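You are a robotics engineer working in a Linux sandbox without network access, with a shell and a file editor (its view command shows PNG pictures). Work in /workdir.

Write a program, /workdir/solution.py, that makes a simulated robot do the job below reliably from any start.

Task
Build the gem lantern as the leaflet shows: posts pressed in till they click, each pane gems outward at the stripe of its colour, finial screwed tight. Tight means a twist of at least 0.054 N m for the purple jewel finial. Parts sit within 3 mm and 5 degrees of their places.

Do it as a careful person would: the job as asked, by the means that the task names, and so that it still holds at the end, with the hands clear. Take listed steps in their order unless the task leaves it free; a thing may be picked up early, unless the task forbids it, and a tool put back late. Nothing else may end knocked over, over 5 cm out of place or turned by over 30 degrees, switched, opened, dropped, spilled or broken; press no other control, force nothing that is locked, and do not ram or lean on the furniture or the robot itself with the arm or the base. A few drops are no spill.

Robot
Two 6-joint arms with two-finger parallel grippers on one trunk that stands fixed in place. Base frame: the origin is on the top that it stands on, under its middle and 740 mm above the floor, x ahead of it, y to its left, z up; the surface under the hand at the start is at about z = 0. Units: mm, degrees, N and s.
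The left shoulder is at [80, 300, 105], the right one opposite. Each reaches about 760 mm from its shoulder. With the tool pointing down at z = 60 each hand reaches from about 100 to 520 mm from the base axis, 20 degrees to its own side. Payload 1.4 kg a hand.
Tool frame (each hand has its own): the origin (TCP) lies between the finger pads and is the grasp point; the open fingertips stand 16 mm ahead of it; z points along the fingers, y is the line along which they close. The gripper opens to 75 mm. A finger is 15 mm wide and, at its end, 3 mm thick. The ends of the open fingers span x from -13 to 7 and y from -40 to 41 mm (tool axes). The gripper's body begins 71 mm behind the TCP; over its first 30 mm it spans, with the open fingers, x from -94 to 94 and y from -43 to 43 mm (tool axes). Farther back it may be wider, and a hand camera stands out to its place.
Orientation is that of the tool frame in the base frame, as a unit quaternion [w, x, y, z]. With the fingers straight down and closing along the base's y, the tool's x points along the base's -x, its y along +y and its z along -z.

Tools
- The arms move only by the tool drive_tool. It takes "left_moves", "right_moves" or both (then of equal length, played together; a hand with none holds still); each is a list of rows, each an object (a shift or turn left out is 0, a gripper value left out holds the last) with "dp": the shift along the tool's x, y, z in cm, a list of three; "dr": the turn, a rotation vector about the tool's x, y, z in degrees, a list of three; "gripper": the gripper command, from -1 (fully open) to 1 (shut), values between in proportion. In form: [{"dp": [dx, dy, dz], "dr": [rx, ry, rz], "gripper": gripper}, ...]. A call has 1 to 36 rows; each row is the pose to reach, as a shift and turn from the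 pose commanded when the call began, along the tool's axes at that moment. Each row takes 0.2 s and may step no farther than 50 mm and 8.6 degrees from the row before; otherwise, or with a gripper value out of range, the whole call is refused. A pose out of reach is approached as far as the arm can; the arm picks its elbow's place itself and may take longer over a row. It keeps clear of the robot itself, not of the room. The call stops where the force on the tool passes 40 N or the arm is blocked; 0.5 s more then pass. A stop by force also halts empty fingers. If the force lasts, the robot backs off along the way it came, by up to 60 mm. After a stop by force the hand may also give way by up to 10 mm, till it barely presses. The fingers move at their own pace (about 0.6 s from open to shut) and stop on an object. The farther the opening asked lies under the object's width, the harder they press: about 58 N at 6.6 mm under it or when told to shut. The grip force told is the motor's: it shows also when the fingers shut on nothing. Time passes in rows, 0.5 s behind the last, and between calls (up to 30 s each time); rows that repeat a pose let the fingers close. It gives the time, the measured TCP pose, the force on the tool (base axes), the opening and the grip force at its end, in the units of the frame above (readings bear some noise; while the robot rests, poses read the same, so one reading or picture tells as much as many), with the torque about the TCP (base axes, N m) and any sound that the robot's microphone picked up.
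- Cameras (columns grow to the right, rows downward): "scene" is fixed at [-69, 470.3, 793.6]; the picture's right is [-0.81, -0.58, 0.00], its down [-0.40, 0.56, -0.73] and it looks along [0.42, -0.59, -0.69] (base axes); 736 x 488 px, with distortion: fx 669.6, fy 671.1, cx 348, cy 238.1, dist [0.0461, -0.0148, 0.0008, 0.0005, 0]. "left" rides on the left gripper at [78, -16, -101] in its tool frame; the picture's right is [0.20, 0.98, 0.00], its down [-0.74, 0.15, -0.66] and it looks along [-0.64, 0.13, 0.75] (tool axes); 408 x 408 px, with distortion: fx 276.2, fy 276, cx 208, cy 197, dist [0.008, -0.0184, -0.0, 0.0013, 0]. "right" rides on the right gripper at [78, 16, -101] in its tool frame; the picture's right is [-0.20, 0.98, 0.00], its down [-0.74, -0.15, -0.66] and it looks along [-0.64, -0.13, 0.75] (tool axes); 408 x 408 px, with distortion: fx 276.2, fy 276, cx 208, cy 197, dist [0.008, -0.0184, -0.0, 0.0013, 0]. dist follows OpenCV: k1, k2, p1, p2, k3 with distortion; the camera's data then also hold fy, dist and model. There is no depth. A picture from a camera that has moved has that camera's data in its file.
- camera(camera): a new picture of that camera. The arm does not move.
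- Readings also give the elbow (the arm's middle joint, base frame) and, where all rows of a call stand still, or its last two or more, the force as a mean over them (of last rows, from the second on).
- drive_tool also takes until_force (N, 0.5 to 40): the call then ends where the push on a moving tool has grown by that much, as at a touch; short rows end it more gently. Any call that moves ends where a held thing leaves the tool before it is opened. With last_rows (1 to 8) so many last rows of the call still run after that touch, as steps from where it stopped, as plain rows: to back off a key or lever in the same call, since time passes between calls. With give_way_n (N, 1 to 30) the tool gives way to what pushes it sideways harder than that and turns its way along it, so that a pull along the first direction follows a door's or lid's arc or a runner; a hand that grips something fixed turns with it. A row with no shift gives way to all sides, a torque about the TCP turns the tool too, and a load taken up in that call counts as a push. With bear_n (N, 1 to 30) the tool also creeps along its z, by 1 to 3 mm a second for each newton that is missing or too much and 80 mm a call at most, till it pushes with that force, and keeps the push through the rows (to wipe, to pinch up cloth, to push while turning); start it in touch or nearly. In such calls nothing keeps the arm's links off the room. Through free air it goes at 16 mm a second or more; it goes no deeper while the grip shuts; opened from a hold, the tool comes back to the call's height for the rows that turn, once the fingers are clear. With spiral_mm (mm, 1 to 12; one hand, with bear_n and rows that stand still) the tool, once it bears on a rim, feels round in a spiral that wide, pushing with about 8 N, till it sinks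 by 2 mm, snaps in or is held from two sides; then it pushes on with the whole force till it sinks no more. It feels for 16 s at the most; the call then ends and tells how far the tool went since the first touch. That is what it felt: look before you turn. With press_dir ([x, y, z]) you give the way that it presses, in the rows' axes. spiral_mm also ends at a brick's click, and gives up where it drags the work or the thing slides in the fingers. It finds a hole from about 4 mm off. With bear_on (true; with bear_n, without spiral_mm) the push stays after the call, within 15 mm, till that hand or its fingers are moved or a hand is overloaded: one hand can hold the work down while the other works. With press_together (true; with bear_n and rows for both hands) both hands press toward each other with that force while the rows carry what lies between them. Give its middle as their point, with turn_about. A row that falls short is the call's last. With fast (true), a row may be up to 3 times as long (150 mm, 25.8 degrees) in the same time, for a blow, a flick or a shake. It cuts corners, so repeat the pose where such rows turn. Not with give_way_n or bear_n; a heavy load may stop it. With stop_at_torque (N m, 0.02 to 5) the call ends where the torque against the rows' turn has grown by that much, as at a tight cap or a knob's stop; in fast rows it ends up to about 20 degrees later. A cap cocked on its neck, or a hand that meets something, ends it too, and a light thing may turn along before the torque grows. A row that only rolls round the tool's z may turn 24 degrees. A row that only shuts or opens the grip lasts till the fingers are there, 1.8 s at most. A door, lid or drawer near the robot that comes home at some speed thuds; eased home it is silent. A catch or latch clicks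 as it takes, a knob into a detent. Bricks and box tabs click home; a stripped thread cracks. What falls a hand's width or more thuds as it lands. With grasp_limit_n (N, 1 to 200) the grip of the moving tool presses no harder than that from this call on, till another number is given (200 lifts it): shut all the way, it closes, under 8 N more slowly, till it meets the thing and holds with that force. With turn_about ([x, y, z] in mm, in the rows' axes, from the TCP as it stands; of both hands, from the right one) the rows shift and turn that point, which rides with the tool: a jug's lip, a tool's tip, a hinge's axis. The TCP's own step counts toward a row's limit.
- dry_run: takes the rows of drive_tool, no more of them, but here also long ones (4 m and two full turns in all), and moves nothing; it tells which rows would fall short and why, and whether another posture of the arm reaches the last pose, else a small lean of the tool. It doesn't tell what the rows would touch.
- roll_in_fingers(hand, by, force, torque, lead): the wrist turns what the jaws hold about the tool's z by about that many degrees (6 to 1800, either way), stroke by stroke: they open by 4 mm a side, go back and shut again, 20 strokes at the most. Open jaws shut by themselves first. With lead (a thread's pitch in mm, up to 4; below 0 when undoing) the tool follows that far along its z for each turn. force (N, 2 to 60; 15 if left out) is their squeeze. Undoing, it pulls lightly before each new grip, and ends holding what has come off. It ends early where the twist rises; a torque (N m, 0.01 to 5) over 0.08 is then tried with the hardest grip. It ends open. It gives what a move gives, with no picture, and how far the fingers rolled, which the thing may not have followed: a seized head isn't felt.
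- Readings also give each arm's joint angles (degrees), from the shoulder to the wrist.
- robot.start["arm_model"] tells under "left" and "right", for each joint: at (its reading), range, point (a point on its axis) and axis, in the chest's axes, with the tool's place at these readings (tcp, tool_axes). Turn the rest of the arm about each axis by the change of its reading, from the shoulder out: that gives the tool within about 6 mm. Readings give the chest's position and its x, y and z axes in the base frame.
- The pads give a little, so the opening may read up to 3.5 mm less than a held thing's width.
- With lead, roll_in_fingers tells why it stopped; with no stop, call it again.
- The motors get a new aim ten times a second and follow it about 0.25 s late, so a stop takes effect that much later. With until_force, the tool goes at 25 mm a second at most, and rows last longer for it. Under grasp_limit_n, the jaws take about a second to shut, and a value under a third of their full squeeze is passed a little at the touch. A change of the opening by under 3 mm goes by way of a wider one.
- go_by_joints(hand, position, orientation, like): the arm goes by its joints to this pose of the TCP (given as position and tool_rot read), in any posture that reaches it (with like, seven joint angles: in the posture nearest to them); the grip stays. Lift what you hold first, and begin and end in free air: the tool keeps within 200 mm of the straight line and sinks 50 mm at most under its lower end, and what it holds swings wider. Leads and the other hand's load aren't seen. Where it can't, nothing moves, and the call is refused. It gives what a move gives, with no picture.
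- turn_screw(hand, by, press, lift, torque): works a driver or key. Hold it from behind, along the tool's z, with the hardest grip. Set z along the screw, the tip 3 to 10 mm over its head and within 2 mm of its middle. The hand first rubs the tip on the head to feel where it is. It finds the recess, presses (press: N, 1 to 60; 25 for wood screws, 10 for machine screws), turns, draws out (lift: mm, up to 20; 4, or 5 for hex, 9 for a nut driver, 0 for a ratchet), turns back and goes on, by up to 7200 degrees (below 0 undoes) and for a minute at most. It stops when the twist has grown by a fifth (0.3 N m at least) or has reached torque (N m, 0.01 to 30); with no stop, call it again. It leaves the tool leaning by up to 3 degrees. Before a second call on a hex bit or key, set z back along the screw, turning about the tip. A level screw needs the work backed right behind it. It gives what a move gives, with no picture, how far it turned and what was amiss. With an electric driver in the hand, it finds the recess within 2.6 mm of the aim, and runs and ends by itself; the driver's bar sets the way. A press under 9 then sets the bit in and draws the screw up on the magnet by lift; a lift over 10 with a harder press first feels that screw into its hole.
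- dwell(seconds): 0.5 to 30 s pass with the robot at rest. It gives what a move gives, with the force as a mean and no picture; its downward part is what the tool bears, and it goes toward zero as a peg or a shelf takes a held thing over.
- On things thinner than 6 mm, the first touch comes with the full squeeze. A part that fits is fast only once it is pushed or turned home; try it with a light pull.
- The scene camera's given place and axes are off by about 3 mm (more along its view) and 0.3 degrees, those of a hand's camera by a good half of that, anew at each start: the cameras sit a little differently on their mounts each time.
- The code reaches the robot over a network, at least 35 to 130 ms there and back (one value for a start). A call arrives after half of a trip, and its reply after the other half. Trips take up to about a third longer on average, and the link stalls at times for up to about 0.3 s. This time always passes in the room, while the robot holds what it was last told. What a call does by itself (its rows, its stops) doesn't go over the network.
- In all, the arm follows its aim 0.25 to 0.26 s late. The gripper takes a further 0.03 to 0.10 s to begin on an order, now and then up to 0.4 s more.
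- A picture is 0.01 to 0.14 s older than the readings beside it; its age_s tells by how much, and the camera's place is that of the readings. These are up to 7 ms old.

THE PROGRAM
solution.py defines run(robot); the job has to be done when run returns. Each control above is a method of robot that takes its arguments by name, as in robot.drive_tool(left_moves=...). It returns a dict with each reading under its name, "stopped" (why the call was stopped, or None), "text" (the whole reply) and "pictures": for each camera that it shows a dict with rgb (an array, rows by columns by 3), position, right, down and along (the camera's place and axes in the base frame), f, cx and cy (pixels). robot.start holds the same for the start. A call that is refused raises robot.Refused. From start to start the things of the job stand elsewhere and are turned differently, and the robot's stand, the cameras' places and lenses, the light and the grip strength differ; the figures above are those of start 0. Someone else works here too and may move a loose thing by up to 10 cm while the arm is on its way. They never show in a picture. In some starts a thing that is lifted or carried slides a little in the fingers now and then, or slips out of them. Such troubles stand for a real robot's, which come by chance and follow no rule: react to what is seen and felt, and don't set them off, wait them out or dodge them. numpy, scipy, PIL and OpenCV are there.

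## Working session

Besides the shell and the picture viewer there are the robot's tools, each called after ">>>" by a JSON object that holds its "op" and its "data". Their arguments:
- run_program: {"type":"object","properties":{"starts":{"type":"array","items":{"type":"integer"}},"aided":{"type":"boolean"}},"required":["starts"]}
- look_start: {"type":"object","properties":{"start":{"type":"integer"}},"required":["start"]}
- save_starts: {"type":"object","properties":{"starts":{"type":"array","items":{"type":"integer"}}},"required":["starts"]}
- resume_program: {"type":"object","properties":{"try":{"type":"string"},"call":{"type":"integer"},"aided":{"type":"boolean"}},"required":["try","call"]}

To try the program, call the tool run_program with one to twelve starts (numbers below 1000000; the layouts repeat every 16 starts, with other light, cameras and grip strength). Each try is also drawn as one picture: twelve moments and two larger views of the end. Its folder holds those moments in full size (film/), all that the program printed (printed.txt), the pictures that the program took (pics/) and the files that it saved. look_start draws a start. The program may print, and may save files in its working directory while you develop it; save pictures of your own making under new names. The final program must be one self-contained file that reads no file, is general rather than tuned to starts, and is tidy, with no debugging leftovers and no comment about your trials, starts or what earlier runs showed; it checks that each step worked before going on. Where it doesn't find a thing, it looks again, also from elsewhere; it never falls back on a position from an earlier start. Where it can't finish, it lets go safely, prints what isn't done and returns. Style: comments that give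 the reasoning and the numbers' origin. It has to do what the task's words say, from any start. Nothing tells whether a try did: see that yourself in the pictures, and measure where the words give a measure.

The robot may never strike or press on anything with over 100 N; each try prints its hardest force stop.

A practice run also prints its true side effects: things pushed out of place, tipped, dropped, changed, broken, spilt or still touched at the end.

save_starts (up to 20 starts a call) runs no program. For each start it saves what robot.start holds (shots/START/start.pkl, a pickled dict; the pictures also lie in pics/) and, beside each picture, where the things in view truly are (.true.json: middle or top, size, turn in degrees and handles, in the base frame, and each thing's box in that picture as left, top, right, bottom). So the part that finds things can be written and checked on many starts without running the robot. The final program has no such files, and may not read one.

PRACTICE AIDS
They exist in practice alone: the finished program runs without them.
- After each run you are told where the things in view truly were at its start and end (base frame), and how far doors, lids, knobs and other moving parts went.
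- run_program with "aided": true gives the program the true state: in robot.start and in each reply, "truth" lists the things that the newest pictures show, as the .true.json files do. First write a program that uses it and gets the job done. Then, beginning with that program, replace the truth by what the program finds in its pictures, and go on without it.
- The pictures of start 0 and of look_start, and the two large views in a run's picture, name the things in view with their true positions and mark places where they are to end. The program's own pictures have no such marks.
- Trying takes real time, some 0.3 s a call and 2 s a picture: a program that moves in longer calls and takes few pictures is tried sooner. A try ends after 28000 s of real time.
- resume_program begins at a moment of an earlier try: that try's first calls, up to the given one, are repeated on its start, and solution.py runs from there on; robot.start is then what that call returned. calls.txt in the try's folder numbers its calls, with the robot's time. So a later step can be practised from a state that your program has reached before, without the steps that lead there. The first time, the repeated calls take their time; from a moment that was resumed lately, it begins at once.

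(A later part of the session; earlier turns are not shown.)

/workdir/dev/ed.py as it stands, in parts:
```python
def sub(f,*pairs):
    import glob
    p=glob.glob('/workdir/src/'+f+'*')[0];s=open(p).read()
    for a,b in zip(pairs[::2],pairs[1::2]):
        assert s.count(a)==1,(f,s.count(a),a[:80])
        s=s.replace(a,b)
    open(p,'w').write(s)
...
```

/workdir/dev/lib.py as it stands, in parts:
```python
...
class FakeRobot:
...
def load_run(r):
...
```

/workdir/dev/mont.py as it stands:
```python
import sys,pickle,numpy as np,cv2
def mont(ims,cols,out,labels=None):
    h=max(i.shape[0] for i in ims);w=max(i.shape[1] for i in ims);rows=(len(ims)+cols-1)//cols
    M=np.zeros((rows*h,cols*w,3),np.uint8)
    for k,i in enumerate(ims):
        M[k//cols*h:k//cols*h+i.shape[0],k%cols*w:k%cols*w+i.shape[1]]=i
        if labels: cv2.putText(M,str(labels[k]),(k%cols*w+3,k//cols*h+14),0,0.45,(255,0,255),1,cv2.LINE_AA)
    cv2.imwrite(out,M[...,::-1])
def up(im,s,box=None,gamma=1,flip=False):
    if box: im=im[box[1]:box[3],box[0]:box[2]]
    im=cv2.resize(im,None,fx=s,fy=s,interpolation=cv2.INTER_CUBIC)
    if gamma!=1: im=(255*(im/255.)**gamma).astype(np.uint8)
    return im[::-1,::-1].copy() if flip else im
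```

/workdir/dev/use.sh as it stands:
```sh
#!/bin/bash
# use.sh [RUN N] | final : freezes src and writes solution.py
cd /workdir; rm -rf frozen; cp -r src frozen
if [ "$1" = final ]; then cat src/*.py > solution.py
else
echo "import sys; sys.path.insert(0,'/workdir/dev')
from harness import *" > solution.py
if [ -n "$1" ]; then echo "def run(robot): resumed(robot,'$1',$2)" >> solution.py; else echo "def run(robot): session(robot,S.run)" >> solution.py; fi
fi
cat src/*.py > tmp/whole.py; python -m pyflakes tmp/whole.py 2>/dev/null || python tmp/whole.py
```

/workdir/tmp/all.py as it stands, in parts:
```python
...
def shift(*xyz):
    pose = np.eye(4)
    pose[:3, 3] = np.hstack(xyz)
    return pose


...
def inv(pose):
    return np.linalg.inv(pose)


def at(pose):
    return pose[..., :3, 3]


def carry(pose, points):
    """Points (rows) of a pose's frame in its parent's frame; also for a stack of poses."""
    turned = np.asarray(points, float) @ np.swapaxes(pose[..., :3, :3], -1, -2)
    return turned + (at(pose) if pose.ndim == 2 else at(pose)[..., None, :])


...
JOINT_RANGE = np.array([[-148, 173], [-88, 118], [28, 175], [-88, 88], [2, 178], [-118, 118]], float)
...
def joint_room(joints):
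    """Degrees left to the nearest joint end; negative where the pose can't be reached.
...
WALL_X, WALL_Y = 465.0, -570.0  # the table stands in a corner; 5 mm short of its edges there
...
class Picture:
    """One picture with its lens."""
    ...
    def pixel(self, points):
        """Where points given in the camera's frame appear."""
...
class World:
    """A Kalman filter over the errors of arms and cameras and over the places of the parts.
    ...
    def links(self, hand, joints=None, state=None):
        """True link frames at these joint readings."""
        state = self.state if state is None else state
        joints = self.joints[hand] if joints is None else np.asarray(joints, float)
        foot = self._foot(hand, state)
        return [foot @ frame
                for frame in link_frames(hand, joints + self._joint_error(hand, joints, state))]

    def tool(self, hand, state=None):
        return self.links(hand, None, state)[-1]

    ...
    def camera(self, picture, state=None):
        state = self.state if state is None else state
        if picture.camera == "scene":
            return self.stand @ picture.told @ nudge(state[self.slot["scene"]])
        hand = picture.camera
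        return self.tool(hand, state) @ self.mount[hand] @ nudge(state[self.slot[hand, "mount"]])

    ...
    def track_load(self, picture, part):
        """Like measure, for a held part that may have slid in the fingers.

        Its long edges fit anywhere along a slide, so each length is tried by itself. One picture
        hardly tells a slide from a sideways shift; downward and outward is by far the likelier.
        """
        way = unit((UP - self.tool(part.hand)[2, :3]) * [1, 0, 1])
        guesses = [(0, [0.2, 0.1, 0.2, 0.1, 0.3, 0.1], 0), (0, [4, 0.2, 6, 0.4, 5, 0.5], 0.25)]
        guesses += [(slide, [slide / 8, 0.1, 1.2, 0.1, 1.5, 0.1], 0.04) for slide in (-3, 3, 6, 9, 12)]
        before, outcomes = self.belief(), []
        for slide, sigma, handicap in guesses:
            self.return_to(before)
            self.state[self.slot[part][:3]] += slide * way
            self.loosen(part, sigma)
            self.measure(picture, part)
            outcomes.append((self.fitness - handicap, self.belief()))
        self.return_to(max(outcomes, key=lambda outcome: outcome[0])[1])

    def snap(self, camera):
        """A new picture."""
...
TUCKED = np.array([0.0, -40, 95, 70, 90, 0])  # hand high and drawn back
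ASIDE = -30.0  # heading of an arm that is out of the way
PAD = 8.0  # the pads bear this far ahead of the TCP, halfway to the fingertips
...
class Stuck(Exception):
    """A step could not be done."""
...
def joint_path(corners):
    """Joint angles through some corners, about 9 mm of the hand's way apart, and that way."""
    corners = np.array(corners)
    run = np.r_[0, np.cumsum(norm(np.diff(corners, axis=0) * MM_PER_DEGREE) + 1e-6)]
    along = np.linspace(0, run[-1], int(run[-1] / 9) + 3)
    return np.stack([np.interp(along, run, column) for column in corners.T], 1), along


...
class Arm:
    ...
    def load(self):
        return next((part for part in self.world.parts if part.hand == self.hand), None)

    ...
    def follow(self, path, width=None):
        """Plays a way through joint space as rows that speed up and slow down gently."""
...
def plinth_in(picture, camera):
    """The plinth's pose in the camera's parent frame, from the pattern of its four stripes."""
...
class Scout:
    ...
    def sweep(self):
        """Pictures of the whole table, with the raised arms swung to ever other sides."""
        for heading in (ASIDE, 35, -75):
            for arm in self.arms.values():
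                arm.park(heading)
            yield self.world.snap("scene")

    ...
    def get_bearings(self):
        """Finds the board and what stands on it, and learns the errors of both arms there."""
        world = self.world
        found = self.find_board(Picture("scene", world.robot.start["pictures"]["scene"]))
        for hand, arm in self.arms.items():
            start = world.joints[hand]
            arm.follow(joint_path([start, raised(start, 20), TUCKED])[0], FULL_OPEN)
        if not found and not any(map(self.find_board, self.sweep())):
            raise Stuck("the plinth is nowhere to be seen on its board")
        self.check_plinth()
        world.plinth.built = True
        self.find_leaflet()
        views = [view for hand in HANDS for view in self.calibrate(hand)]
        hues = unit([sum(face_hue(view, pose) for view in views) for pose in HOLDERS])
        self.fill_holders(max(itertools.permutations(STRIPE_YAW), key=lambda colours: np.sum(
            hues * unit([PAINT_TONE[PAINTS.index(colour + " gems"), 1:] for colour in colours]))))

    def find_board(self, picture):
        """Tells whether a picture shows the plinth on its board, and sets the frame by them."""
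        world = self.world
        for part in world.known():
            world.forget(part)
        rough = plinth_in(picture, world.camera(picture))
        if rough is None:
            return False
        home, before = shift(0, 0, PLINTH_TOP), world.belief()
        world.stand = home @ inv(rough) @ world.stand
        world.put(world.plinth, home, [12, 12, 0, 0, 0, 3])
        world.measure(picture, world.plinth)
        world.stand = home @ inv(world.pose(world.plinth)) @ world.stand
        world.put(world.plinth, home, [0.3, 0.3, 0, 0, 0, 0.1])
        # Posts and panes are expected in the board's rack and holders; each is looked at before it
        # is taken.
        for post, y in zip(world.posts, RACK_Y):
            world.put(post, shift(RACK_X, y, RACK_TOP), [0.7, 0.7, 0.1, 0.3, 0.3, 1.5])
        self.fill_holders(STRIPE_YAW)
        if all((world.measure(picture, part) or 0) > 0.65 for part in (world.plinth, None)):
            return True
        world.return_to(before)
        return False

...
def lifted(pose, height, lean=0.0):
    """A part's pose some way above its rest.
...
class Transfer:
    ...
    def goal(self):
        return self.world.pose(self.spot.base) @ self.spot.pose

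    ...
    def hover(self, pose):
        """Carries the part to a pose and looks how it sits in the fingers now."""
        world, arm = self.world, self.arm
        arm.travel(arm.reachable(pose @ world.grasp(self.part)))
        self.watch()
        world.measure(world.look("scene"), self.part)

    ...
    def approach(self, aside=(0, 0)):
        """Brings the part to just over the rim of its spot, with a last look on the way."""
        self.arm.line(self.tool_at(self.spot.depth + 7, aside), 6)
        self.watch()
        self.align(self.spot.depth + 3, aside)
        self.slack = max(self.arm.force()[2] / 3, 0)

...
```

View /workdir/tmp/a.png

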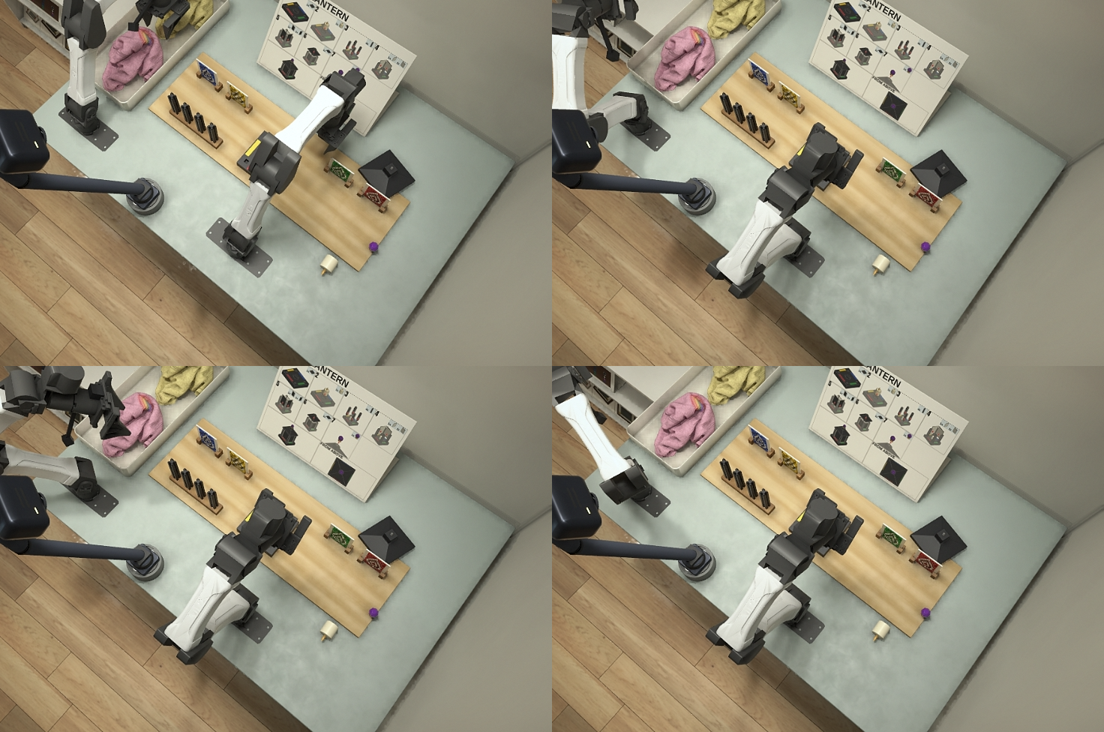

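```bash
cd /workdir; cat > dev/t47.py <<'E'
import sys; sys.path.insert(0,'/workdir/dev')
from lib import *
R=load_run('027_start107');w=World(FakeRobot(R['start']))
pic=Picture('right',R['start']['pictures']['right'])
print('WALL_Y',WALL_Y, 'scene',R['start']['pictures']['scene']['position'])
for q in (TUCKED,TUCKED+[0,0,0,15,0,0],TUCKED+[0,0,0,15,-20,0],TUCKED+[0,0,0,15,20,0]):
    w.joints['right']=q.copy();cam=inv(w.stand)@w.camera(pic)
    print(q,'cam',at(cam),'along',cam[:3,2],'tcp',at(inv(w.stand)@w.tool('right')),'room',joint_room(q))
    for p in ((310,-205),(310,-105),(310,-55),(310,45)):
        pts=np.array([[p[0]+dx,p[1]+dy,33] for dx,dy in((57,0),(-57,0),(0,57),(0,-57))],float)
        px=pic.pixel(carry(inv(cam),pts));print('   ',p,px.round().astype(int).tolist())
print(JOINT_RANGE)
import glob
for d in sorted(glob.glob('runs/02[4-7]*/start.pkl')):
    s=pickle.load(open(d,'rb'));print(d.split('/')[1],np.round(s['pictures']['scene']['position']),end='; ')
E
python dev/t47.py
```

```text
WALL_Y -570.0 scene [-115.6 -519.5 1421.3]
[  0. -40.  95.  70.  90.   0.] cam [ 121.54 -284.35  316.95] along [ 0.99 -0.13  0.09] tcp [ 248.35 -300.    322.92] room 16.75
    (310, -205) [[285, -209], [340, -667], [410, -397], [204, -309]]
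    (310, -105) [[423, -258], [686, -863], [632, -490], [382, -385]]
    (310, -55) [[501, -285], [907, -988], [761, -544], [485, -428]]
    (310, 45) [[673, -346], [1498, -1323], [1067, -672], [723, -528]]
[  0. -40.  95.  85.  90.   0.] cam [  73.43 -284.35  311.44] along [ 0.98 -0.13 -0.16] tcp [ 197.47 -300.    284.39] room 3.0
    (310, -205) [[283, -10], [297, -130], [349, -74], [231, -46]]
    (310, -105) [[373, -31], [431, -165], [456, -94], [334, -71]]
    (310, -55) [[418, -40], [506, -188], [517, -111], [388, -82]]
    (310, 45) [[509, -56], [672, -239], [648, -147], [499, -106]]
[  0. -40.  95.  85.  70.   0.] cam [  67.43 -262.71  318.59] along [ 0.98  0.13 -0.16] tcp [ 191.01 -243.05  292.08] room 3.0
    (310, -205) [[149, 22], [130, -83], [191, -35], [88, -7]]
    (310, -105) [[221, 1], [234, -107], [272, -57], [179, -32]]
    (310, -55) [[256, -9], [282, -116], [310, -66], [221, -43]]
    (310, 45) [[320, -28], [367, -129], [379, -81], [300, -63]]
[  0. -40.  95.  85. 110.   0.] cam [  74.31 -307.89  310.39] along [ 0.92 -0.38 -0.09] tcp [ 191.01 -356.95  292.08] room 3.0
    (310, -205) [[457, -38], [549, -220], [597, -132], [404, -85]]
    (310, -105) [[606, -64], [877, -342], [868, -205], [568, -124]]
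    (310, -55) [[705, -84], [1142, -441], [1067, -258], [681, -154]]
    (310, 45) [[973, -138], [2225, -846], [1730, -436], [1005, -241]]
[[-148.  173.]
 [ -88.  118.]
 [  28.  175.]
 [ -88.   88.]
 [   2.  178.]
 [-118.  118.]]
024_start48 [ -87. -192. 1425.]; 024_start49 [ -26. -142. 1434.]; 024_start50 [ 111. -225. 1090.]; 024_start51 [  49. -168. 1100.]; 024_start52 [  50.   -5. 1059.]; 024_start53 [  71. -220. 1018.]; 024_start54 [  51.  121. 1106.]; 024_start58 [-135.  504.  740.]; 024_start59 [-340.  525. 1167.]; 024_start61 [  30. -286. 1055.]; 025_start64 [ -69.  -90. 1060.]; 025_start68 [168. 925. 524.]; 025_start69 [  79. -188. 1029.]; 025_start70 [ -28. -122. 1055.]; 025_start76 [  29. -201. 1026.]; 025_start77 [ -86. -483. 1346.]; 026_start80 [  68.   62. 1078.]; 026_start84 [-286. -361.  775.]; 026_start85 [  -8. -110. 1020.]; 026_start86 [-164. -255.  949.]; 026_start87 [-156.  594. 1204.]; 026_start93 [-86.  -8. 638.]; 027_start100 [  75.  279. 1053.]; 027_start102 [  52.  123. 1106.]; 027_start103 [-244.  484.  714.]; 027_start104 [ -39.  231. 1378.]; 027_start105 [  72.  -40. 1115.]; 027_start106 [  20. -110. 1135.]; 027_start107 [-116. -520. 1421.]; 027_start108 [ -15. -164. 1022.]; 027_start109 [  10. -391. 1022.]; 027_start110 [  18.  195. 1042.]; 027_start111 [ 123. -176. 1124.]; 027_start99 [  89. -158. 1108.]; 
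```

```bash
cd /workdir; cat > dev/t47.py <<'E'
import sys; sys.path.insert(0,'/workdir/dev')
from lib import *
R=load_run('027_start107');w=World(FakeRobot(R['start']))
pic=Picture('right',R['start']['pictures']['right'])
for q in ([25,-15,95,85,90,0],[25,-10,95,85,90,0],[30,-10,100,85,90,0]):
    q=np.array(q,float)
    w.joints['right']=q.copy();cam=inv(w.stand)@w.camera(pic)
    print(q,'cam',at(cam),'along',cam[:3,2],'tcp',at(inv(w.stand)@w.tool('right')),'room',joint_room(q),'miny',min(at(inv(w.stand)@f)[1] for f in w.links('right')))
    for p in ((310,-205),(310,-105),(310,-55),(310,45)):
        pts=np.array([[p[0]+dx,p[1]+dy,33] for dx,dy in((57,0),(-57,0),(0,57),(0,-57))],float)
        px=pic.pixel(carry(inv(cam),pts));print('   ',p,px.round().astype(int).tolist())
E
python dev/t47.py; cat src/85_handle.py
```

```text
[ 25. -15.  95.  85.  90.   0.] cam [ 145.19 -243.01  294.87] along [ 0.8   0.22 -0.56] tcp [ 243.33 -214.51  217.94] room 3.0 miny -320.42439167109234
    (310, -205) [[184, 123], [206, 22], [245, 90], [137, 70]]
    (310, -105) [[261, 135], [308, 47], [326, 105], [232, 88]]
    (310, -55) [[296, 140], [352, 58], [362, 112], [275, 96]]
    (310, 45) [[360, 150], [431, 77], [427, 125], [352, 110]]
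[ 25. -10.  95.  85.  90.   0.] cam [ 159.91 -236.15  287.07] along [ 0.75  0.2  -0.63] tcp [ 251.62 -210.65  201.62] room 3.0 miny -310.9217739891961
    (310, -205) [[185, 141], [208, 39], [248, 108], [137, 86]]
    (310, -105) [[265, 154], [313, 64], [332, 125], [235, 106]]
    (310, -55) [[302, 160], [359, 76], [370, 132], [280, 115]]
    (310, 45) [[369, 171], [441, 96], [439, 146], [360, 130]]
[ 30. -10. 100.  85.  90.   0.] cam [ 147.61 -231.35  274.87] along [ 0.68  0.24 -0.69] tcp [ 229.99 -201.86  181.57] room 3.0 miny -312.9215594520348
    (310, -205) [[167, 177], [194, 86], [230, 152], [122, 123]]
    (310, -105) [[245, 195], [293, 117], [310, 173], [218, 148]]
    (310, -55) [[281, 203], [336, 131], [346, 182], [260, 160]]
    (310, 45) [[345, 218], [412, 155], [410, 199], [336, 180]]
# ---------------------------------------------------------------- picking and placing

# Where to try next when a part meets a rim: once more where it is seen to belong, then round about.
RETRIES = [(0, 0), (0, 0), (1, 2), (-1, -2), (2, -1), (-2, 1),
           (0, 0), (-1.5, -3), (1.5, 3), (3, 0), (-3, 0)]


def is_seated(world, part, goal):
    """Whether a part is measured within the task's 3 mm and 5 degrees, less a margin for error."""
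    error = inv(goal) @ world.pose(part)
    if part.kind == "pane":  # its top shows best, and with that in both grooves, all of it is
        corners = np.array([[0, side * PANE_EDGE, PANE_HEIGHT] for side in (-1, 1)])
        return np.abs(carry(error, corners) - corners)[:, ::2].max() < 2.7
    angle = tilt_of(error) if part.kind in ("candle", "finial") else norm(rotvec(error))
    return norm(carry(error, part.shape.middle) - part.shape.middle) < 2.7 and angle < 4


class Transfer:
    """One hand takes one part to one spot."""

    def __init__(self, world, arm, part, move):
        self.world, self.arm, self.part, self.move = world, arm, part, move
        self.grasp, self.spot, self.grip = move.grasp, move.spot, GRIPS[part.kind]
        self.origin = spot_of(world, part)
        self.lean = 0.0
        self.slack = 0.0  # the strain that joint friction alone makes on the way down

    def run(self):
        try:
            self.pick()
            try:
                self.lift()
                self.seat()
            except Stuck:
                self.put_back()
                raise
            self.release()
        except Lost:
            self.back_off()
            raise

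    def goal(self):
        return self.world.pose(self.spot.base) @ self.spot.pose

    def above(self, tool, pose):
        """The tool raised until its fingertips clear the part, if that stands at a pose."""
        depth = carry(pose, self.part.shape.corners)[:, 2].max() - carry(tool, [0, 0, 2 * PAD])[2]
        return self.arm.reachable(shift(UP * max(depth + 12, 0)) @ tool)

    def sight(self):
        """The resting part's pose in a new picture; it is lost if its edges don't show."""
        share = self.world.track(self.world.look(self.arm.hand), self.part)
        if share is not None and share < 0.5:
            raise Lost(self.part)
        return self.world.pose(self.part)

    def missed(self):
        """The fingers didn't get round the part; another grasp is preferred next time."""
        self.part.failed.append(self.move)
        return Lost(self.part)

    def pick(self):
        world, arm, part = self.world, self.arm, self.part
        arm.travel(self.above(world.pose(part) @ self.grasp, world.pose(part)), self.grip.opening)
        rest = self.sight()
        arm.line(self.above(rest @ self.grasp, rest))
        for limit in (12, 22):  # a first stop may be joint friction
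            stopped = arm.line(rest @ self.grasp, 10, touching=True, until_force=limit)
            rest = self.sight()
            if not stopped:
                break
        else:
            raise self.missed()
        arm.settle(rest @ self.grasp, within=1.0)
        self.origin = spot_of(world, part)
        arm.grip(0, self.grip.squeeze, touching=True, rows=6)
        if not -3 < arm.width() - self.grip.width < 4:
            raise self.missed()
        # Flat pads set the part's place between them; along them it stays where it was seen.
        error = inv(arm.pose()) @ rest @ self.grasp
        error = shift(at(error) * [1, 0, 1]) @ turn(rotvec(error) * [0, 1, 0])
        world.attach(part, arm.hand, self.grasp @ inv(error), [0.6, 0.3, 0.6, 0.5, 0.8, 0.7])

    def lift(self):
        world = self.world
        rest, lift = world.pose(self.origin.base) @ self.origin.pose, lift_from(self.origin)
        lean = best_lean(world, self.arm.hand, rest, lift, world.grasp(self.part))[0]
        self.bring([lifted(rest, lift * t, lean) for t in eased(int(lift / 6) + 4)])

    def bring(self, poses, touching=False, push=0, **options):
        """Leads the held part through poses, one to a row, pushing it down with some newtons."""
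        grasp = self.world.grasp(self.part)
        aims = [self.arm.aim_for(pose @ grasp, -push * UP, at(pose)) for pose in poses]
        return self.arm.drive(self.arm.rows_to(aims[0], 6) + aims[1:] + aims[-1:] * 2,
                              touching=touching, **options)

    def hover(self, pose):
        """Carries the part to a pose and looks how it sits in the fingers now."""
        world, arm = self.world, self.arm
        arm.travel(arm.reachable(pose @ world.grasp(self.part)))
        self.watch()
        world.measure(world.look("scene"), self.part)

    def watch(self):
        self.world.track_load(self.world.look(self.arm.hand), self.part)
        if self.spot.base and self.world.plinth_gone:
            raise Stuck("the plinth is not where it was")

    def over_spot(self):
        return norm((at(self.world.pose(self.part)) - at(self.goal()))[:2]) < 20

    def height(self):
        """How far the part is above its goal."""
        return at(self.world.pose(self.part))[2] - at(self.goal())[2]

    def tool_at(self, height, aside=(0, 0)):
        return shift(aside, 0) @ lifted(self.goal(), height, self.lean) @ self.world.grasp(self.part)

    def align(self, height, aside=(0, 0)):
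        self.arm.settle(self.tool_at(height, aside), at(inv(self.world.grasp(self.part))), 0.7)

    def strain(self, height):
        """By how many mm the part is held back from a height, with 3 N counted as another mm."""
        return self.height() - height + self.arm.force()[2] / 3

    def lower(self, height, aside=(0, 0)):
        """Lowers the part gently; tells whether it got there without meeting anything."""
        self.arm.line(self.tool_at(height, aside), 3, touching=True)
        return self.strain(height) - self.slack < 3.2

    def approach(self, aside=(0, 0)):
        """Brings the part to just over the rim of its spot, with a last look on the way."""
        self.arm.line(self.tool_at(self.spot.depth + 7, aside), 6)
        self.watch()
        self.align(self.spot.depth + 3, aside)
        self.slack = max(self.arm.force()[2] / 3, 0)

    def clicked(self):
        """Whether a post's catch was heard to snap in, and not to pop out again."""
        return self.part.kind == "post" and self.arm.heard.rfind("snap") > self.arm.heard.rfind("pop")

    def enter(self, feel=False):
        """Gets the part past the rim of its spot, by short pecks or else by feeling round."""
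        depth = self.spot.depth
        for aside in RETRIES:
            self.approach(aside)
            if (self.lower(depth - 3.5, aside) and self.lower(depth - 7, aside)) or self.clicked():
                return
            if feel:
                self.align(depth + 3, aside)
                self.arm.drive([self.arm.aim] * 3, touching=True, bear_n=4, spiral_mm=4,
                               press_dir=(-self.arm.pose()[2, :3]).tolist())
                self.arm.relax()
                if self.height() < depth - 5 or self.clicked():
                    return
        raise Stuck(f"the {self.part.name} doesn't go in")

    def land(self):
        """Lowers the part until it bears on something."""
        for height in (2, 0, -2, -4):
            if not self.lower(height):
                break

    def seat(self):
        if self.part.kind == "post" and self.spot.base:
            self.seat_post()
        elif self.part.kind == "pane" and self.spot.depth:
            self.seat_pane()
        elif self.spot.twist:
            self.seat_finial()
        else:
            self.hover(lifted(self.goal(), self.spot.depth + 16))
            if self.spot.depth:
                self.enter()
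            else:
                self.approach()
            self.land()

    def seat_post(self):
        self.hover(lifted(self.goal(), TENON + 14))
        self.arm.heard = ""
        self.enter(feel=True)
        self.lower(0.5)
        for force in (8, 14, 22, 30):  # the catch takes between 4 and 8 N
            if not self.clicked():
                pose = lifted(self.goal(), min(self.height(), 2))
                self.bring([pose], True, force)
                self.bring([pose], True)
        if not self.clicked():
            raise Stuck(f"{self.part.name} doesn't click")
        self.part.fast = True

    def seat_pane(self):
        world, arm = self.world, self.arm
        lift = lift_from(self.spot)
        self.lean = best_lean(world, arm.hand, self.goal(), lift, world.grasp(self.part))[0]
        self.hover(lifted(self.goal(), lift + 3, self.lean))
        for aside in RETRIES:
            if self.thread_pane(aside) and self.slide_pane():
                self.land()
                return
            self.rise()
            self.watch()
        raise Stuck(f"the {self.part.name} doesn't go in")

    def thread_pane(self, aside):
        """Gets the pane's lower corners into two grooves, one after the other.

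        The pane has only half a mm to spare in width. Tipped by 6 degrees, its lower corner is
        dipped into its groove and pushed home; that groove then guides the other corner in.
        A holder has no funnels, so there the other corner is also swung to and fro over its groove.
        """
        world, arm, depth = self.world, self.arm, self.spot.depth
        grasp = world.grasp(self.part)
        inward, sway = (2.5, 0) if self.spot.base else (4, 3)

        def cornered(side, height, tip, outward, swing):
            return (lifted(self.goal(), depth + height, self.lean)
                    @ shift(aside[0], 0.6 * aside[1] + side * outward, 0)
                    @ pivot([0, side * PANE_EDGE, 0], yawed(swing) @ about(0, -side * tip)))

        def through(*keys):
            steps = np.vstack([np.linspace(*pair, 5)[1:] for pair in itertools.pairwise(keys)])
            poses = [cornered(side, *step) for step in steps]
            self.bring(poses, True)
            return self.strain(at(poses[-1])[2] - at(self.goal())[2]) - self.slack

        over, dipped, home = (4, 6, -inward, 0), (-4.5, 6, -inward, 0), (-4.5, 6, 4, 0)
        side = max((-1, 1), key=lambda side: joint_room(
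            world.joints_for(arm.hand, cornered(side, *over) @ grasp)))
        arm.settle(cornered(side, *over) @ grasp, at(inv(grasp)), 0.8)
        self.slack = max(arm.force()[2] / 3, 0)
        if through(over, dipped) > 3.2:
            return False
        swings = [(-5, 1.5 - k, 4, sway * (-1)**k) for k in range(4)] if sway else [(-5, 0, 4, 0)]
        return through(dipped, home, *swings, (-10, 0, 2, 0)) < 5 and self.lower(depth - 16)

    def slide_pane(self):
        """Slides the pane down, if it is seen to stand in both grooves; tells whether it got there."""
        self.watch()
        edges = [[0, side * PANE_EDGE, 0] for side in (-1, 1)]
        if np.abs(carry(inv(self.goal()) @ self.world.pose(self.part), edges)[:, 0]).max() > 5:
            return False
        for limit in (10, 20):  # a first stop may be joint friction
            top = self.height()
            if not self.bring([lifted(self.goal(), top + (4 - top) * t, self.lean) for t in eased(16)],
                              True, until_force=limit):
                break
        return self.height() < 12

    def seat_finial(self):
        """Sets the finial on the stud and turns it, wobbling a little, until the thread takes."""
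        for yaw in (-self.spot.twist, 0):
            self.hover(lifted(self.goal() @ yawed(yaw), STUD + 14))
        for wobble in (1.5, 3, 3, 4.5):
            self.approach()
            self.lower(STUD - 1)
            pose = lifted(self.goal(), self.height() - 1)
            self.bring([shift(carry(yawed(720 * t), [wobble * np.sin(np.pi * t), 0, 0])) @ pose
                        @ yawed(-self.spot.twist * t) for t in np.linspace(0, 1, 18)], True, 2.5)
            if self.on_stud():
                self.part.fast = True
                return
            self.bring([lifted(self.world.pose(self.part), 8)], True)
        raise Stuck("the finial doesn't take the thread")

    def on_stud(self):
        """Whether the stud holds the finial back when the hand is led 5 mm to either side."""
        pose, side = self.world.pose(self.part), self.arm.pose()[:3, 1]
        places = []
        for way in (5, -5):
            self.bring([shift(way * side) @ pose], True)
            self.watch()
            places.append((at(self.world.pose(self.part)) - at(self.goal())) @ side)
        self.bring([pose], True)
        return places[0] - places[1] < 3.5 and abs(np.mean(places)) < 2

    def rise(self):
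        """Draws the held part straight out of its spot."""
        low, lift = self.height(), lift_from(self.spot)
        if low < lift and self.over_spot():
            self.bring([lifted(self.goal(), low + (lift - low) * t, self.lean)
                        for t in eased(int((lift - low) / 6) + 4)])

    def put_back(self):
        """Returns the part to where it was taken from, or else sets it down where it is."""
        try:
            self.rise()
            self.spot, self.lean = self.origin, 0.0
            if self.over_spot() and self.height() < max(self.spot.depth - 5, 5):
                self.land()
            else:
                self.seat()
        except Stuck:
            self.arm.set_down()
            raise Lost(self.part) from None
        self.release()

    def release(self):
        """Lets go, withdraws, and looks where the part has come to rest."""
        world, arm, part = self.world, self.arm, self.part
        rest = lifted(self.goal(), THREAD) if self.spot.twist else self.goal()
        arm.grip(self.grip.opening, touching=True)
        arm.relax()
        world.put(part, rest, [1, 1, 1.5, 1, 1, 1.5], self.spot.base)
        world.loosen(world.plinth, [0.3, 0.3, 0, 0, 0, 0.2])
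        arm.line(self.above(arm.pose(), rest), 10)
        self.sight()

    def back_off(self):
        """Withdraws the empty hand. A lost part is likeliest at the nearer end of its way."""
        world, arm, part = self.world, self.arm, self.part
        part.hint = min(self.origin, self.spot, key=lambda spot: norm(
            (at(world.pose(spot.base) @ spot.pose) - at(arm.pose()))[:2]))
        world.forget(part)
        arm.grip(self.grip.opening, touching=True)
        arm.relax()
        arm.line(self.above(arm.pose(), world.pose(part.hint.base) @ part.hint.pose), 10)
```

```bash
cd /workdir; python - <<'E'
import sys; sys.path.insert(0,'dev')
from ed import *
sub('50','''ASIDE = -30.0''','''LOOKOUT = np.array([25.0, -10, 95, 85, 90, 0])  # hand 200 mm high, its camera on the table's middle
ASIDE = -30.0''')
sub('75','''        if not found and not any(map(self.find_board, self.sweep())):
            raise Stuck("the plinth is nowhere to be seen on its board")
''','''        if not found:
            self.find_elbow_room()
            if not any(map(self.find_board, self.sweep())):
                raise Stuck("the plinth is nowhere to be seen on its board")
''','''    def find_board(self, picture):''','''    def find_elbow_room(self):
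        """Learns about how far off the side wall is, from where the hand next to it sees the plinth.

        Until then that arm can't be swung out of the scene camera's way.
        """
        world, arm = self.world, self.arms["right"]
        arm.follow(joint_path([TUCKED, LOOKOUT])[0])
        picture = world.snap(arm.hand)
        rough = plinth_in(picture, world.camera(picture))
        arm.follow(joint_path([LOOKOUT, TUCKED])[0])
        if rough is not None:  # 6 degrees of error at the wrist put it up to 40 mm wrong
            world.stand = shift(-rough[0, 3], -rough[1, 3] - 40, 0) @ world.stand

    def find_board(self, picture):''')
sub('85','''        self.hover(lifted(self.goal(), TENON + 14))
        self.arm.heard = ""
''','''        self.hover(lifted(self.goal(), TENON + 14))
''','''        depth = self.spot.depth
        for aside in RETRIES:
            self.approach(aside)''','''        depth, self.arm.heard = self.spot.depth, ""
        for aside in RETRIES:
            self.approach(aside)''')
sub('40','''        guesses += [(slide, [slide / 8, 0.1, 1.2, 0.1, 1.5, 0.1], 0.04) for slide in (-3, 3, 6, 9, 12)]
''','''        guesses += [(slide, [slide / 8, 0.1, 1.2, 0.1, 1.5, 0.1], 0.04 if slide > 0 else 0.12)
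                    for slide in (-3, 3, 6, 9, 12)]
''')
E
cat dev/t46.py; cat dev/variants.py; cat src/95_run.py; cat src/90_screw.py
```

```text
from lib import *
from multiprocessing import Pool
import functools
cv2.setNumThreads(1)
load=functools.lru_cache(2)(load_run)
exec(open('variants.py').read())
def case(a):
    i,c=a;R=load(c['run']);res=[]
    for slid in (0,1):
      row=[]
      for V in VARIANTS:
        w,sc=world_at(R,c['n']+1);_,pic=world_at(R,c['n']);part=[q for q in w.parts if q.hand][0];h=part.hand
        ref=w.pose(part);P=w.tool(h)@part.anchor;rng=np.random.default_rng(i);T=w.tool(h)
        ref=shift(0,0,carry(P,part.shape.middle)[2]-carry(ref,part.shape.middle)[2])@ref
        w.attach(part,h,inv(P)@T,[0.6,0.3,0.6,0.5,0.8,0.7])
        if V.ref: w.measure(pic,part)
        if slid: part.anchor=inv(T)@pivot(carry(T,[0,0,PAD]),turn(T[:3,1]*rng.uniform(-3,3)))@shift(0,0,rng.uniform(3,9))@P
        V(w,part,pic,sc)
        e=at(w.pose(part))-at(ref);row.append([abs(e[2]),norm(e[:2])])
      res.append(row)
    return res
if __name__=='__main__':
    H=pickle.load(open('/workdir/tmp/hovers.pkl','rb'))
    for kind in sys.argv[2:]:
        C=[c for c in H if c['kind']==kind];m=np.median([c['off'][2] for c in C]);C=[c for c in C if abs(c['off'][2]-m)<1.5]
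        C=C[::max(1,len(C)//int(sys.argv[1]))]
        with Pool(2) as p: r=np.array(p.map(case,list(enumerate(C)),4))
        for k,V in enumerate(VARIANTS):
            print(kind,len(C),V.__name__,*['%s z %s side %s'%(nm,np.percentile(r[:,s,k,0],[50,90,100]).round(1),np.percentile(r[:,s,k,1],[50,90,100]).round(1)) for s,nm in enumerate(('| still','| slid'))])
def once(w,part,pic,sc): w.track_load(pic,part);w.measure(sc,part)
def thrice(w,part,pic,sc): once(w,part,pic,sc);w.track_load(pic,part);w.track_load(pic,part)
once.ref=thrice.ref=False
VARIANTS=[once,thrice]
# ---------------------------------------------------------------- the job

class Builder:
    """Takes the leaflet's steps in their order."""

    def __init__(self, robot):
        self.world = World(robot)
        self.arms = {hand: Arm(self.world, hand) for hand in HANDS}
        self.scout = Scout(self.world, self.arms)

    def build(self):
        world = self.world
        if not world.plinth.built:
            self.scout.get_bearings()
        self.install(world.candle, Spot(world.plinth, shift(0, 0, -RECESS_DEPTH), RECESS_DEPTH))
        # The sockets farthest from the rack come first, so that no post is carried over another.
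        for post, quarter in zip(world.posts, (3, 2, 0, 1)):
            self.install(post, Spot(world.plinth, QUARTERS[quarter] @ shift(SOCKET, SOCKET, 0), TENON))
        # Within a step the order is free; it decides which slots and holders a pane can rest in.
        for step in (("yellow", "blue"), ("red", "green")):
            for colour in min(itertools.permutations(step), key=self.effort):
                self.install(world.panes[colour], slot(world, colour))
        self.install(world.roof, Spot(world.plinth, shift(0, 0, POST_HEIGHT - TRAY_DEPTH), TRAY_DEPTH))
        self.install(world.finial, Spot(world.roof, shift(0, 0, KNOB_TOP), STUD, 60))

    def effort(self, colours):
        """The cost of putting two panes in, one after the other."""
        world = self.world
        first, second = (world.panes[colour] for colour in colours)
        goal, kept = slot(world, colours[0]), (first.base, first.anchor)
        plans = [plan(world, first, goal)]
        first.base, first.anchor = goal.base, goal.pose
        plans.append(plan(world, second, slot(world, colours[1])))
        first.base, first.anchor = kept
        return sum(sum(move.cost + REGRASP for move in moves) or 99 for moves in plans)

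    def install(self, part, goal):
        """Gets a part into its place, starting anew from wherever it is after each mishap."""
        failures = 0
        for _ in range(14):
            if part.built:
                return
            try:
                self.scout.check_loose_parts(part)
                part.built = self.advance(part, goal)
            except Lost as lost:
                print(f"{lost}; looking for it".capitalize())
            except Stuck as stuck:
                print(str(stuck).capitalize())
                failures += 1
                if failures == 4:
                    raise
        raise Stuck(f"the {part.name} doesn't stay in its place")

    def advance(self, part, goal):
        """Makes a part's next move; tells whether that finished it."""
        world = self.world
        if not (part.fast and part.base):
            moves = plan(world, part, goal)
            if not moves:
                raise Stuck(f"neither hand can take the {part.name} to its place")
            part.fast = False
            try:
                self.arms[OTHER[moves[0].hand]].park()
                Transfer(world, self.arms[moves[0].hand], part, moves[0]).run()
            except Stuck:
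                part.failed.append(moves[0])
                raise
            if len(moves) > 1:
                return False
            goal = moves[0].spot
        if part.kind == "finial":
            print(f"The finial bears a twist of {Screw(world, self.arms).run():.2f} N m")
        return part.kind == "post" or self.check_seat(part, goal)

    def check_seat(self, part, goal):
        """Whether a part sits in its place. One view may mislead, so a no gets two more."""
        world = self.world
        pose, seen = world.pose(goal.base) @ goal.pose, spot_of(world, part)
        if not is_seated(world, part, pose) and not self.scout.confirm(part, pose, goal.base):
            part.hint = seen
            raise Lost(part)
        return is_seated(world, part, pose)

    def stand_clear(self):
        for arm in self.arms.values():
            try:
                arm.park()
            except Stuck as stuck:
                print(str(stuck).capitalize())


def run(robot):
    builder = Builder(robot)
    try:
        builder.build()
    except Stuck as stuck:
        print(f"Gave up: {stuck}")
    builder.stand_clear()
    world = builder.world
    missing = [part.name for part in world.parts if not part.built and part is not world.leaflet]
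    print("Not done: " + ", ".join(missing) if missing else "Done: the lantern is built")
# ---------------------------------------------------------------- screwing the finial down

class Screw:
    """Turns the finial clockwise, stroke by stroke, about the stud.

    No upright hand reaches that high, so the leaning hand goes round the stud as a whole.
    """

    STEP = 7.5  # degrees a row
    # With a squeeze of 20 N the pads slip at about 0.25 N m, well before the lantern would turn.
    # The twist readings scatter by 0.025 N m, so twice the 0.054 N m that is asked has to show.
    SQUEEZE, TIGHT = 20, 0.11

    def __init__(self, world, arms):
        self.world, self.finial = world, world.finial
        _, hand, self.pitch, self.yaws = max(self.strokes(), key=lambda stroke: stroke[0],
                                             default=(0, None, 0, []))
        if len(self.yaws) < 5:
            raise Stuck("neither hand can turn the finial")
        self.arm = arms[hand]
        arms[OTHER[hand]].park()

    def seat(self):
        return self.world.pose(self.world.roof) @ shift(0, 0, KNOB_TOP)

    def gap(self):
        """How far the finial still stands above the roof's knob."""
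        return at(self.world.pose(self.finial))[2] - at(self.seat())[2]

    def tools(self, yaws, pitch, gap):
        return hold(at(self.seat()) + UP * (JEWEL + gap), np.asarray(yaws), pitch)

    def strokes(self):
        """For each hand and pitch, runs of yaws that are in reach and clear, each with its merit."""
        world = self.world
        for hand, pitch in itertools.product(HANDS, range(0, 61, 5)):
            toward = at(self.seat()) - at(world.links(hand)[0])
            swings = np.arange(105, -106, -self.STEP)
            yaws = np.degrees(np.arctan2(toward[1], toward[0])) + swings
            low, high = (world.joints_for(hand, self.tools(yaws, pitch, gap)) for gap in (0, THREAD + 4))
            clear = np.minimum(joint_room(low), joint_room(high)) > 3
            if clear.any():
                obstacles = Obstacles(world, hand, [self.finial], other_parked=True)
                clear[clear] = obstacles.hand_gaps(low[clear], GRIPS["finial"].opening).min(1) > 3
            for first, count in itertools.product(range(len(yaws)), range(5, 18, 2)):
                run = slice(first, first + count)
                if clear[run].sum() == count:
                    yield count - pitch / 5 - abs(swings[run].mean()) / 30, hand, pitch, yaws[run]

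    def aims(self, yaws, push=0.0):
        tools = self.tools(yaws, self.pitch, np.clip(self.gap(), 0, THREAD))
        return [self.arm.aim_for(tool, -push * UP, at(self.seat())) for tool in tools]

    def sight(self):
        share = self.world.track(self.world.look(self.arm.hand), self.finial)
        off = norm((at(self.world.pose(self.finial)) - at(self.seat()))[:2])
        if (share is not None and share < 0.4) or off > 4:
            raise Lost(self.finial)

    def take(self):
        self.arm.grip(0, self.SQUEEZE, touching=True, rows=1)

    def go_back(self):
        """Opens the fingers and returns to the stroke's start; notes how far the finial was turned."""
        world, arm = self.world, self.arm
        turned = max(wrap(self.yaws[0] - yaw_of(arm.pose() @ about(1, self.pitch - 180.0))), 0)
        aims = self.aims(np.linspace(self.yaws[0] - turned, self.yaws[0], int(turned / self.STEP) + 2))
        arm.drive([arm.aim] + arm.rows_to(aims[0], 6) + aims[1:] + aims[-1:] * 2, 36, touching=True)
        arm.relax()
        gap = max(self.gap() - THREAD_PITCH * turned / 360, 0)
        yaw = yaw_of(inv(self.seat()) @ world.pose(self.finial)) - turned
        pose = lifted(self.seat() @ yawed(yaw), gap)
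        world.put(self.finial, pose, [0.3, 0.3, 0.5, 0.5, 0.5, 10], world.roof)

    def stroke(self):
        """One stroke; tells whether it met resistance. A light push keeps the roof from lifting."""
        self.take()
        aims = self.aims(self.yaws, 2.5)
        stopped = self.arm.drive(self.arm.rows_to(aims[0], 6) + aims[1:] + aims[-1:], touching=True,
                                 stop_at_torque=0.13)
        resisted = bool(stopped) or self.twist() > 0.15
        if self.arm.width() < GRIPS["finial"].width - 6:
            raise Lost(self.finial)
        self.go_back()
        return resisted

    def twist(self):
        return self.world.reply[self.arm.hand + "_ft_torque"][2]

    def twists(self, span):
        """Turns on in small steps and yields the twist at each, as a mean of several readings."""
        for aim in self.aims(self.yaws[0] - np.arange(5, span + 1, 5), 2.5 if self.arm.width() < 30 else 0):
            readings = []
            for _ in range(4):
                self.arm.drive(self.arm.rows_to(aim, 6), touching=True)
                readings.append(self.twist())
            yield np.mean(readings)

    def holding_twist(self):
        """The twist that the finial bears, beyond what the same turn reads with open fingers."""
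        idle = np.mean(list(self.twists(15)))
        self.go_back()
        self.take()
        twists = [0.0]
        for twist in self.twists(min(self.yaws[0] - self.yaws[-1], 45)):
            twists.append(twist - idle)
            if min(twists[-2:]) > self.TIGHT:
                break
        self.go_back()
        return min(twists[-2:])

    def run(self):
        """Returns the twist that the finial was seen to bear."""
        world, arm = self.world, self.arm
        arm.travel(arm.reachable(self.tools(self.yaws[0], self.pitch, 36)), GRIPS["finial"].opening)
        try:
            self.sight()
            arm.line(self.tools(self.yaws[0], self.pitch, self.gap()), 10)
            span = self.yaws[0] - self.yaws[-1]
            stalls = 0
            for count in range(int(2 * 360 * THREAD / THREAD_PITCH / span)):
                if count % 3 == 0:
                    self.sight()
                stalls = stalls + 1 if self.stroke() else 0
                # While a gap still shows, a single stop is only the friction in the wrist.
                if stalls >= (1 if self.gap() < 1.5 else 3) or (self.gap() < 0.3 and count % 3 == 2):
                    twist = self.holding_twist()
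                    if twist > self.TIGHT:
                        return twist
            raise Stuck("the finial doesn't get tight")
        except Lost:
            self.finial.hint = spot_of(world, self.finial)
            world.forget(self.finial)
            raise
        finally:
            arm.grip(GRIPS["finial"].opening, touching=True)
            arm.relax()
            arm.line(arm.reachable(shift(UP * 36) @ arm.pose()), 10)
```

```bash
cd /workdir/dev; time python t46.py 30 pane post; cd ..; dev/use.sh; cat solution.py
```

```text
pane 35 once | still z [0.5 1.4 4.1] side [0.1 0.4 1.7] | slid z [1.2 3.7 6.3] side [0.4 1.4 3.6]
pane 35 thrice | still z [0.5 1.8 3.8] side [0.1 0.3 1.5] | slid z [1.2 3.7 5.9] side [0.4 0.8 2. ]
post 31 once | still z [0.5 1.  1.7] side [0.1 0.2 0.6] | slid z [0.6 1.4 2.9] side [0.2 0.5 2.8]
post 31 thrice | still z [0.5 1.  1.9] side [0.1 0.2 0.9] | slid z [0.5 1.2 2.7] side [0.2 0.5 2.9]
import sys; sys.path.insert(0,'/workdir/dev')
from harness import *
def run(robot): session(robot,S.run)
real	3m23.605s
user	6m41.282s
sys	0m1.163s
```

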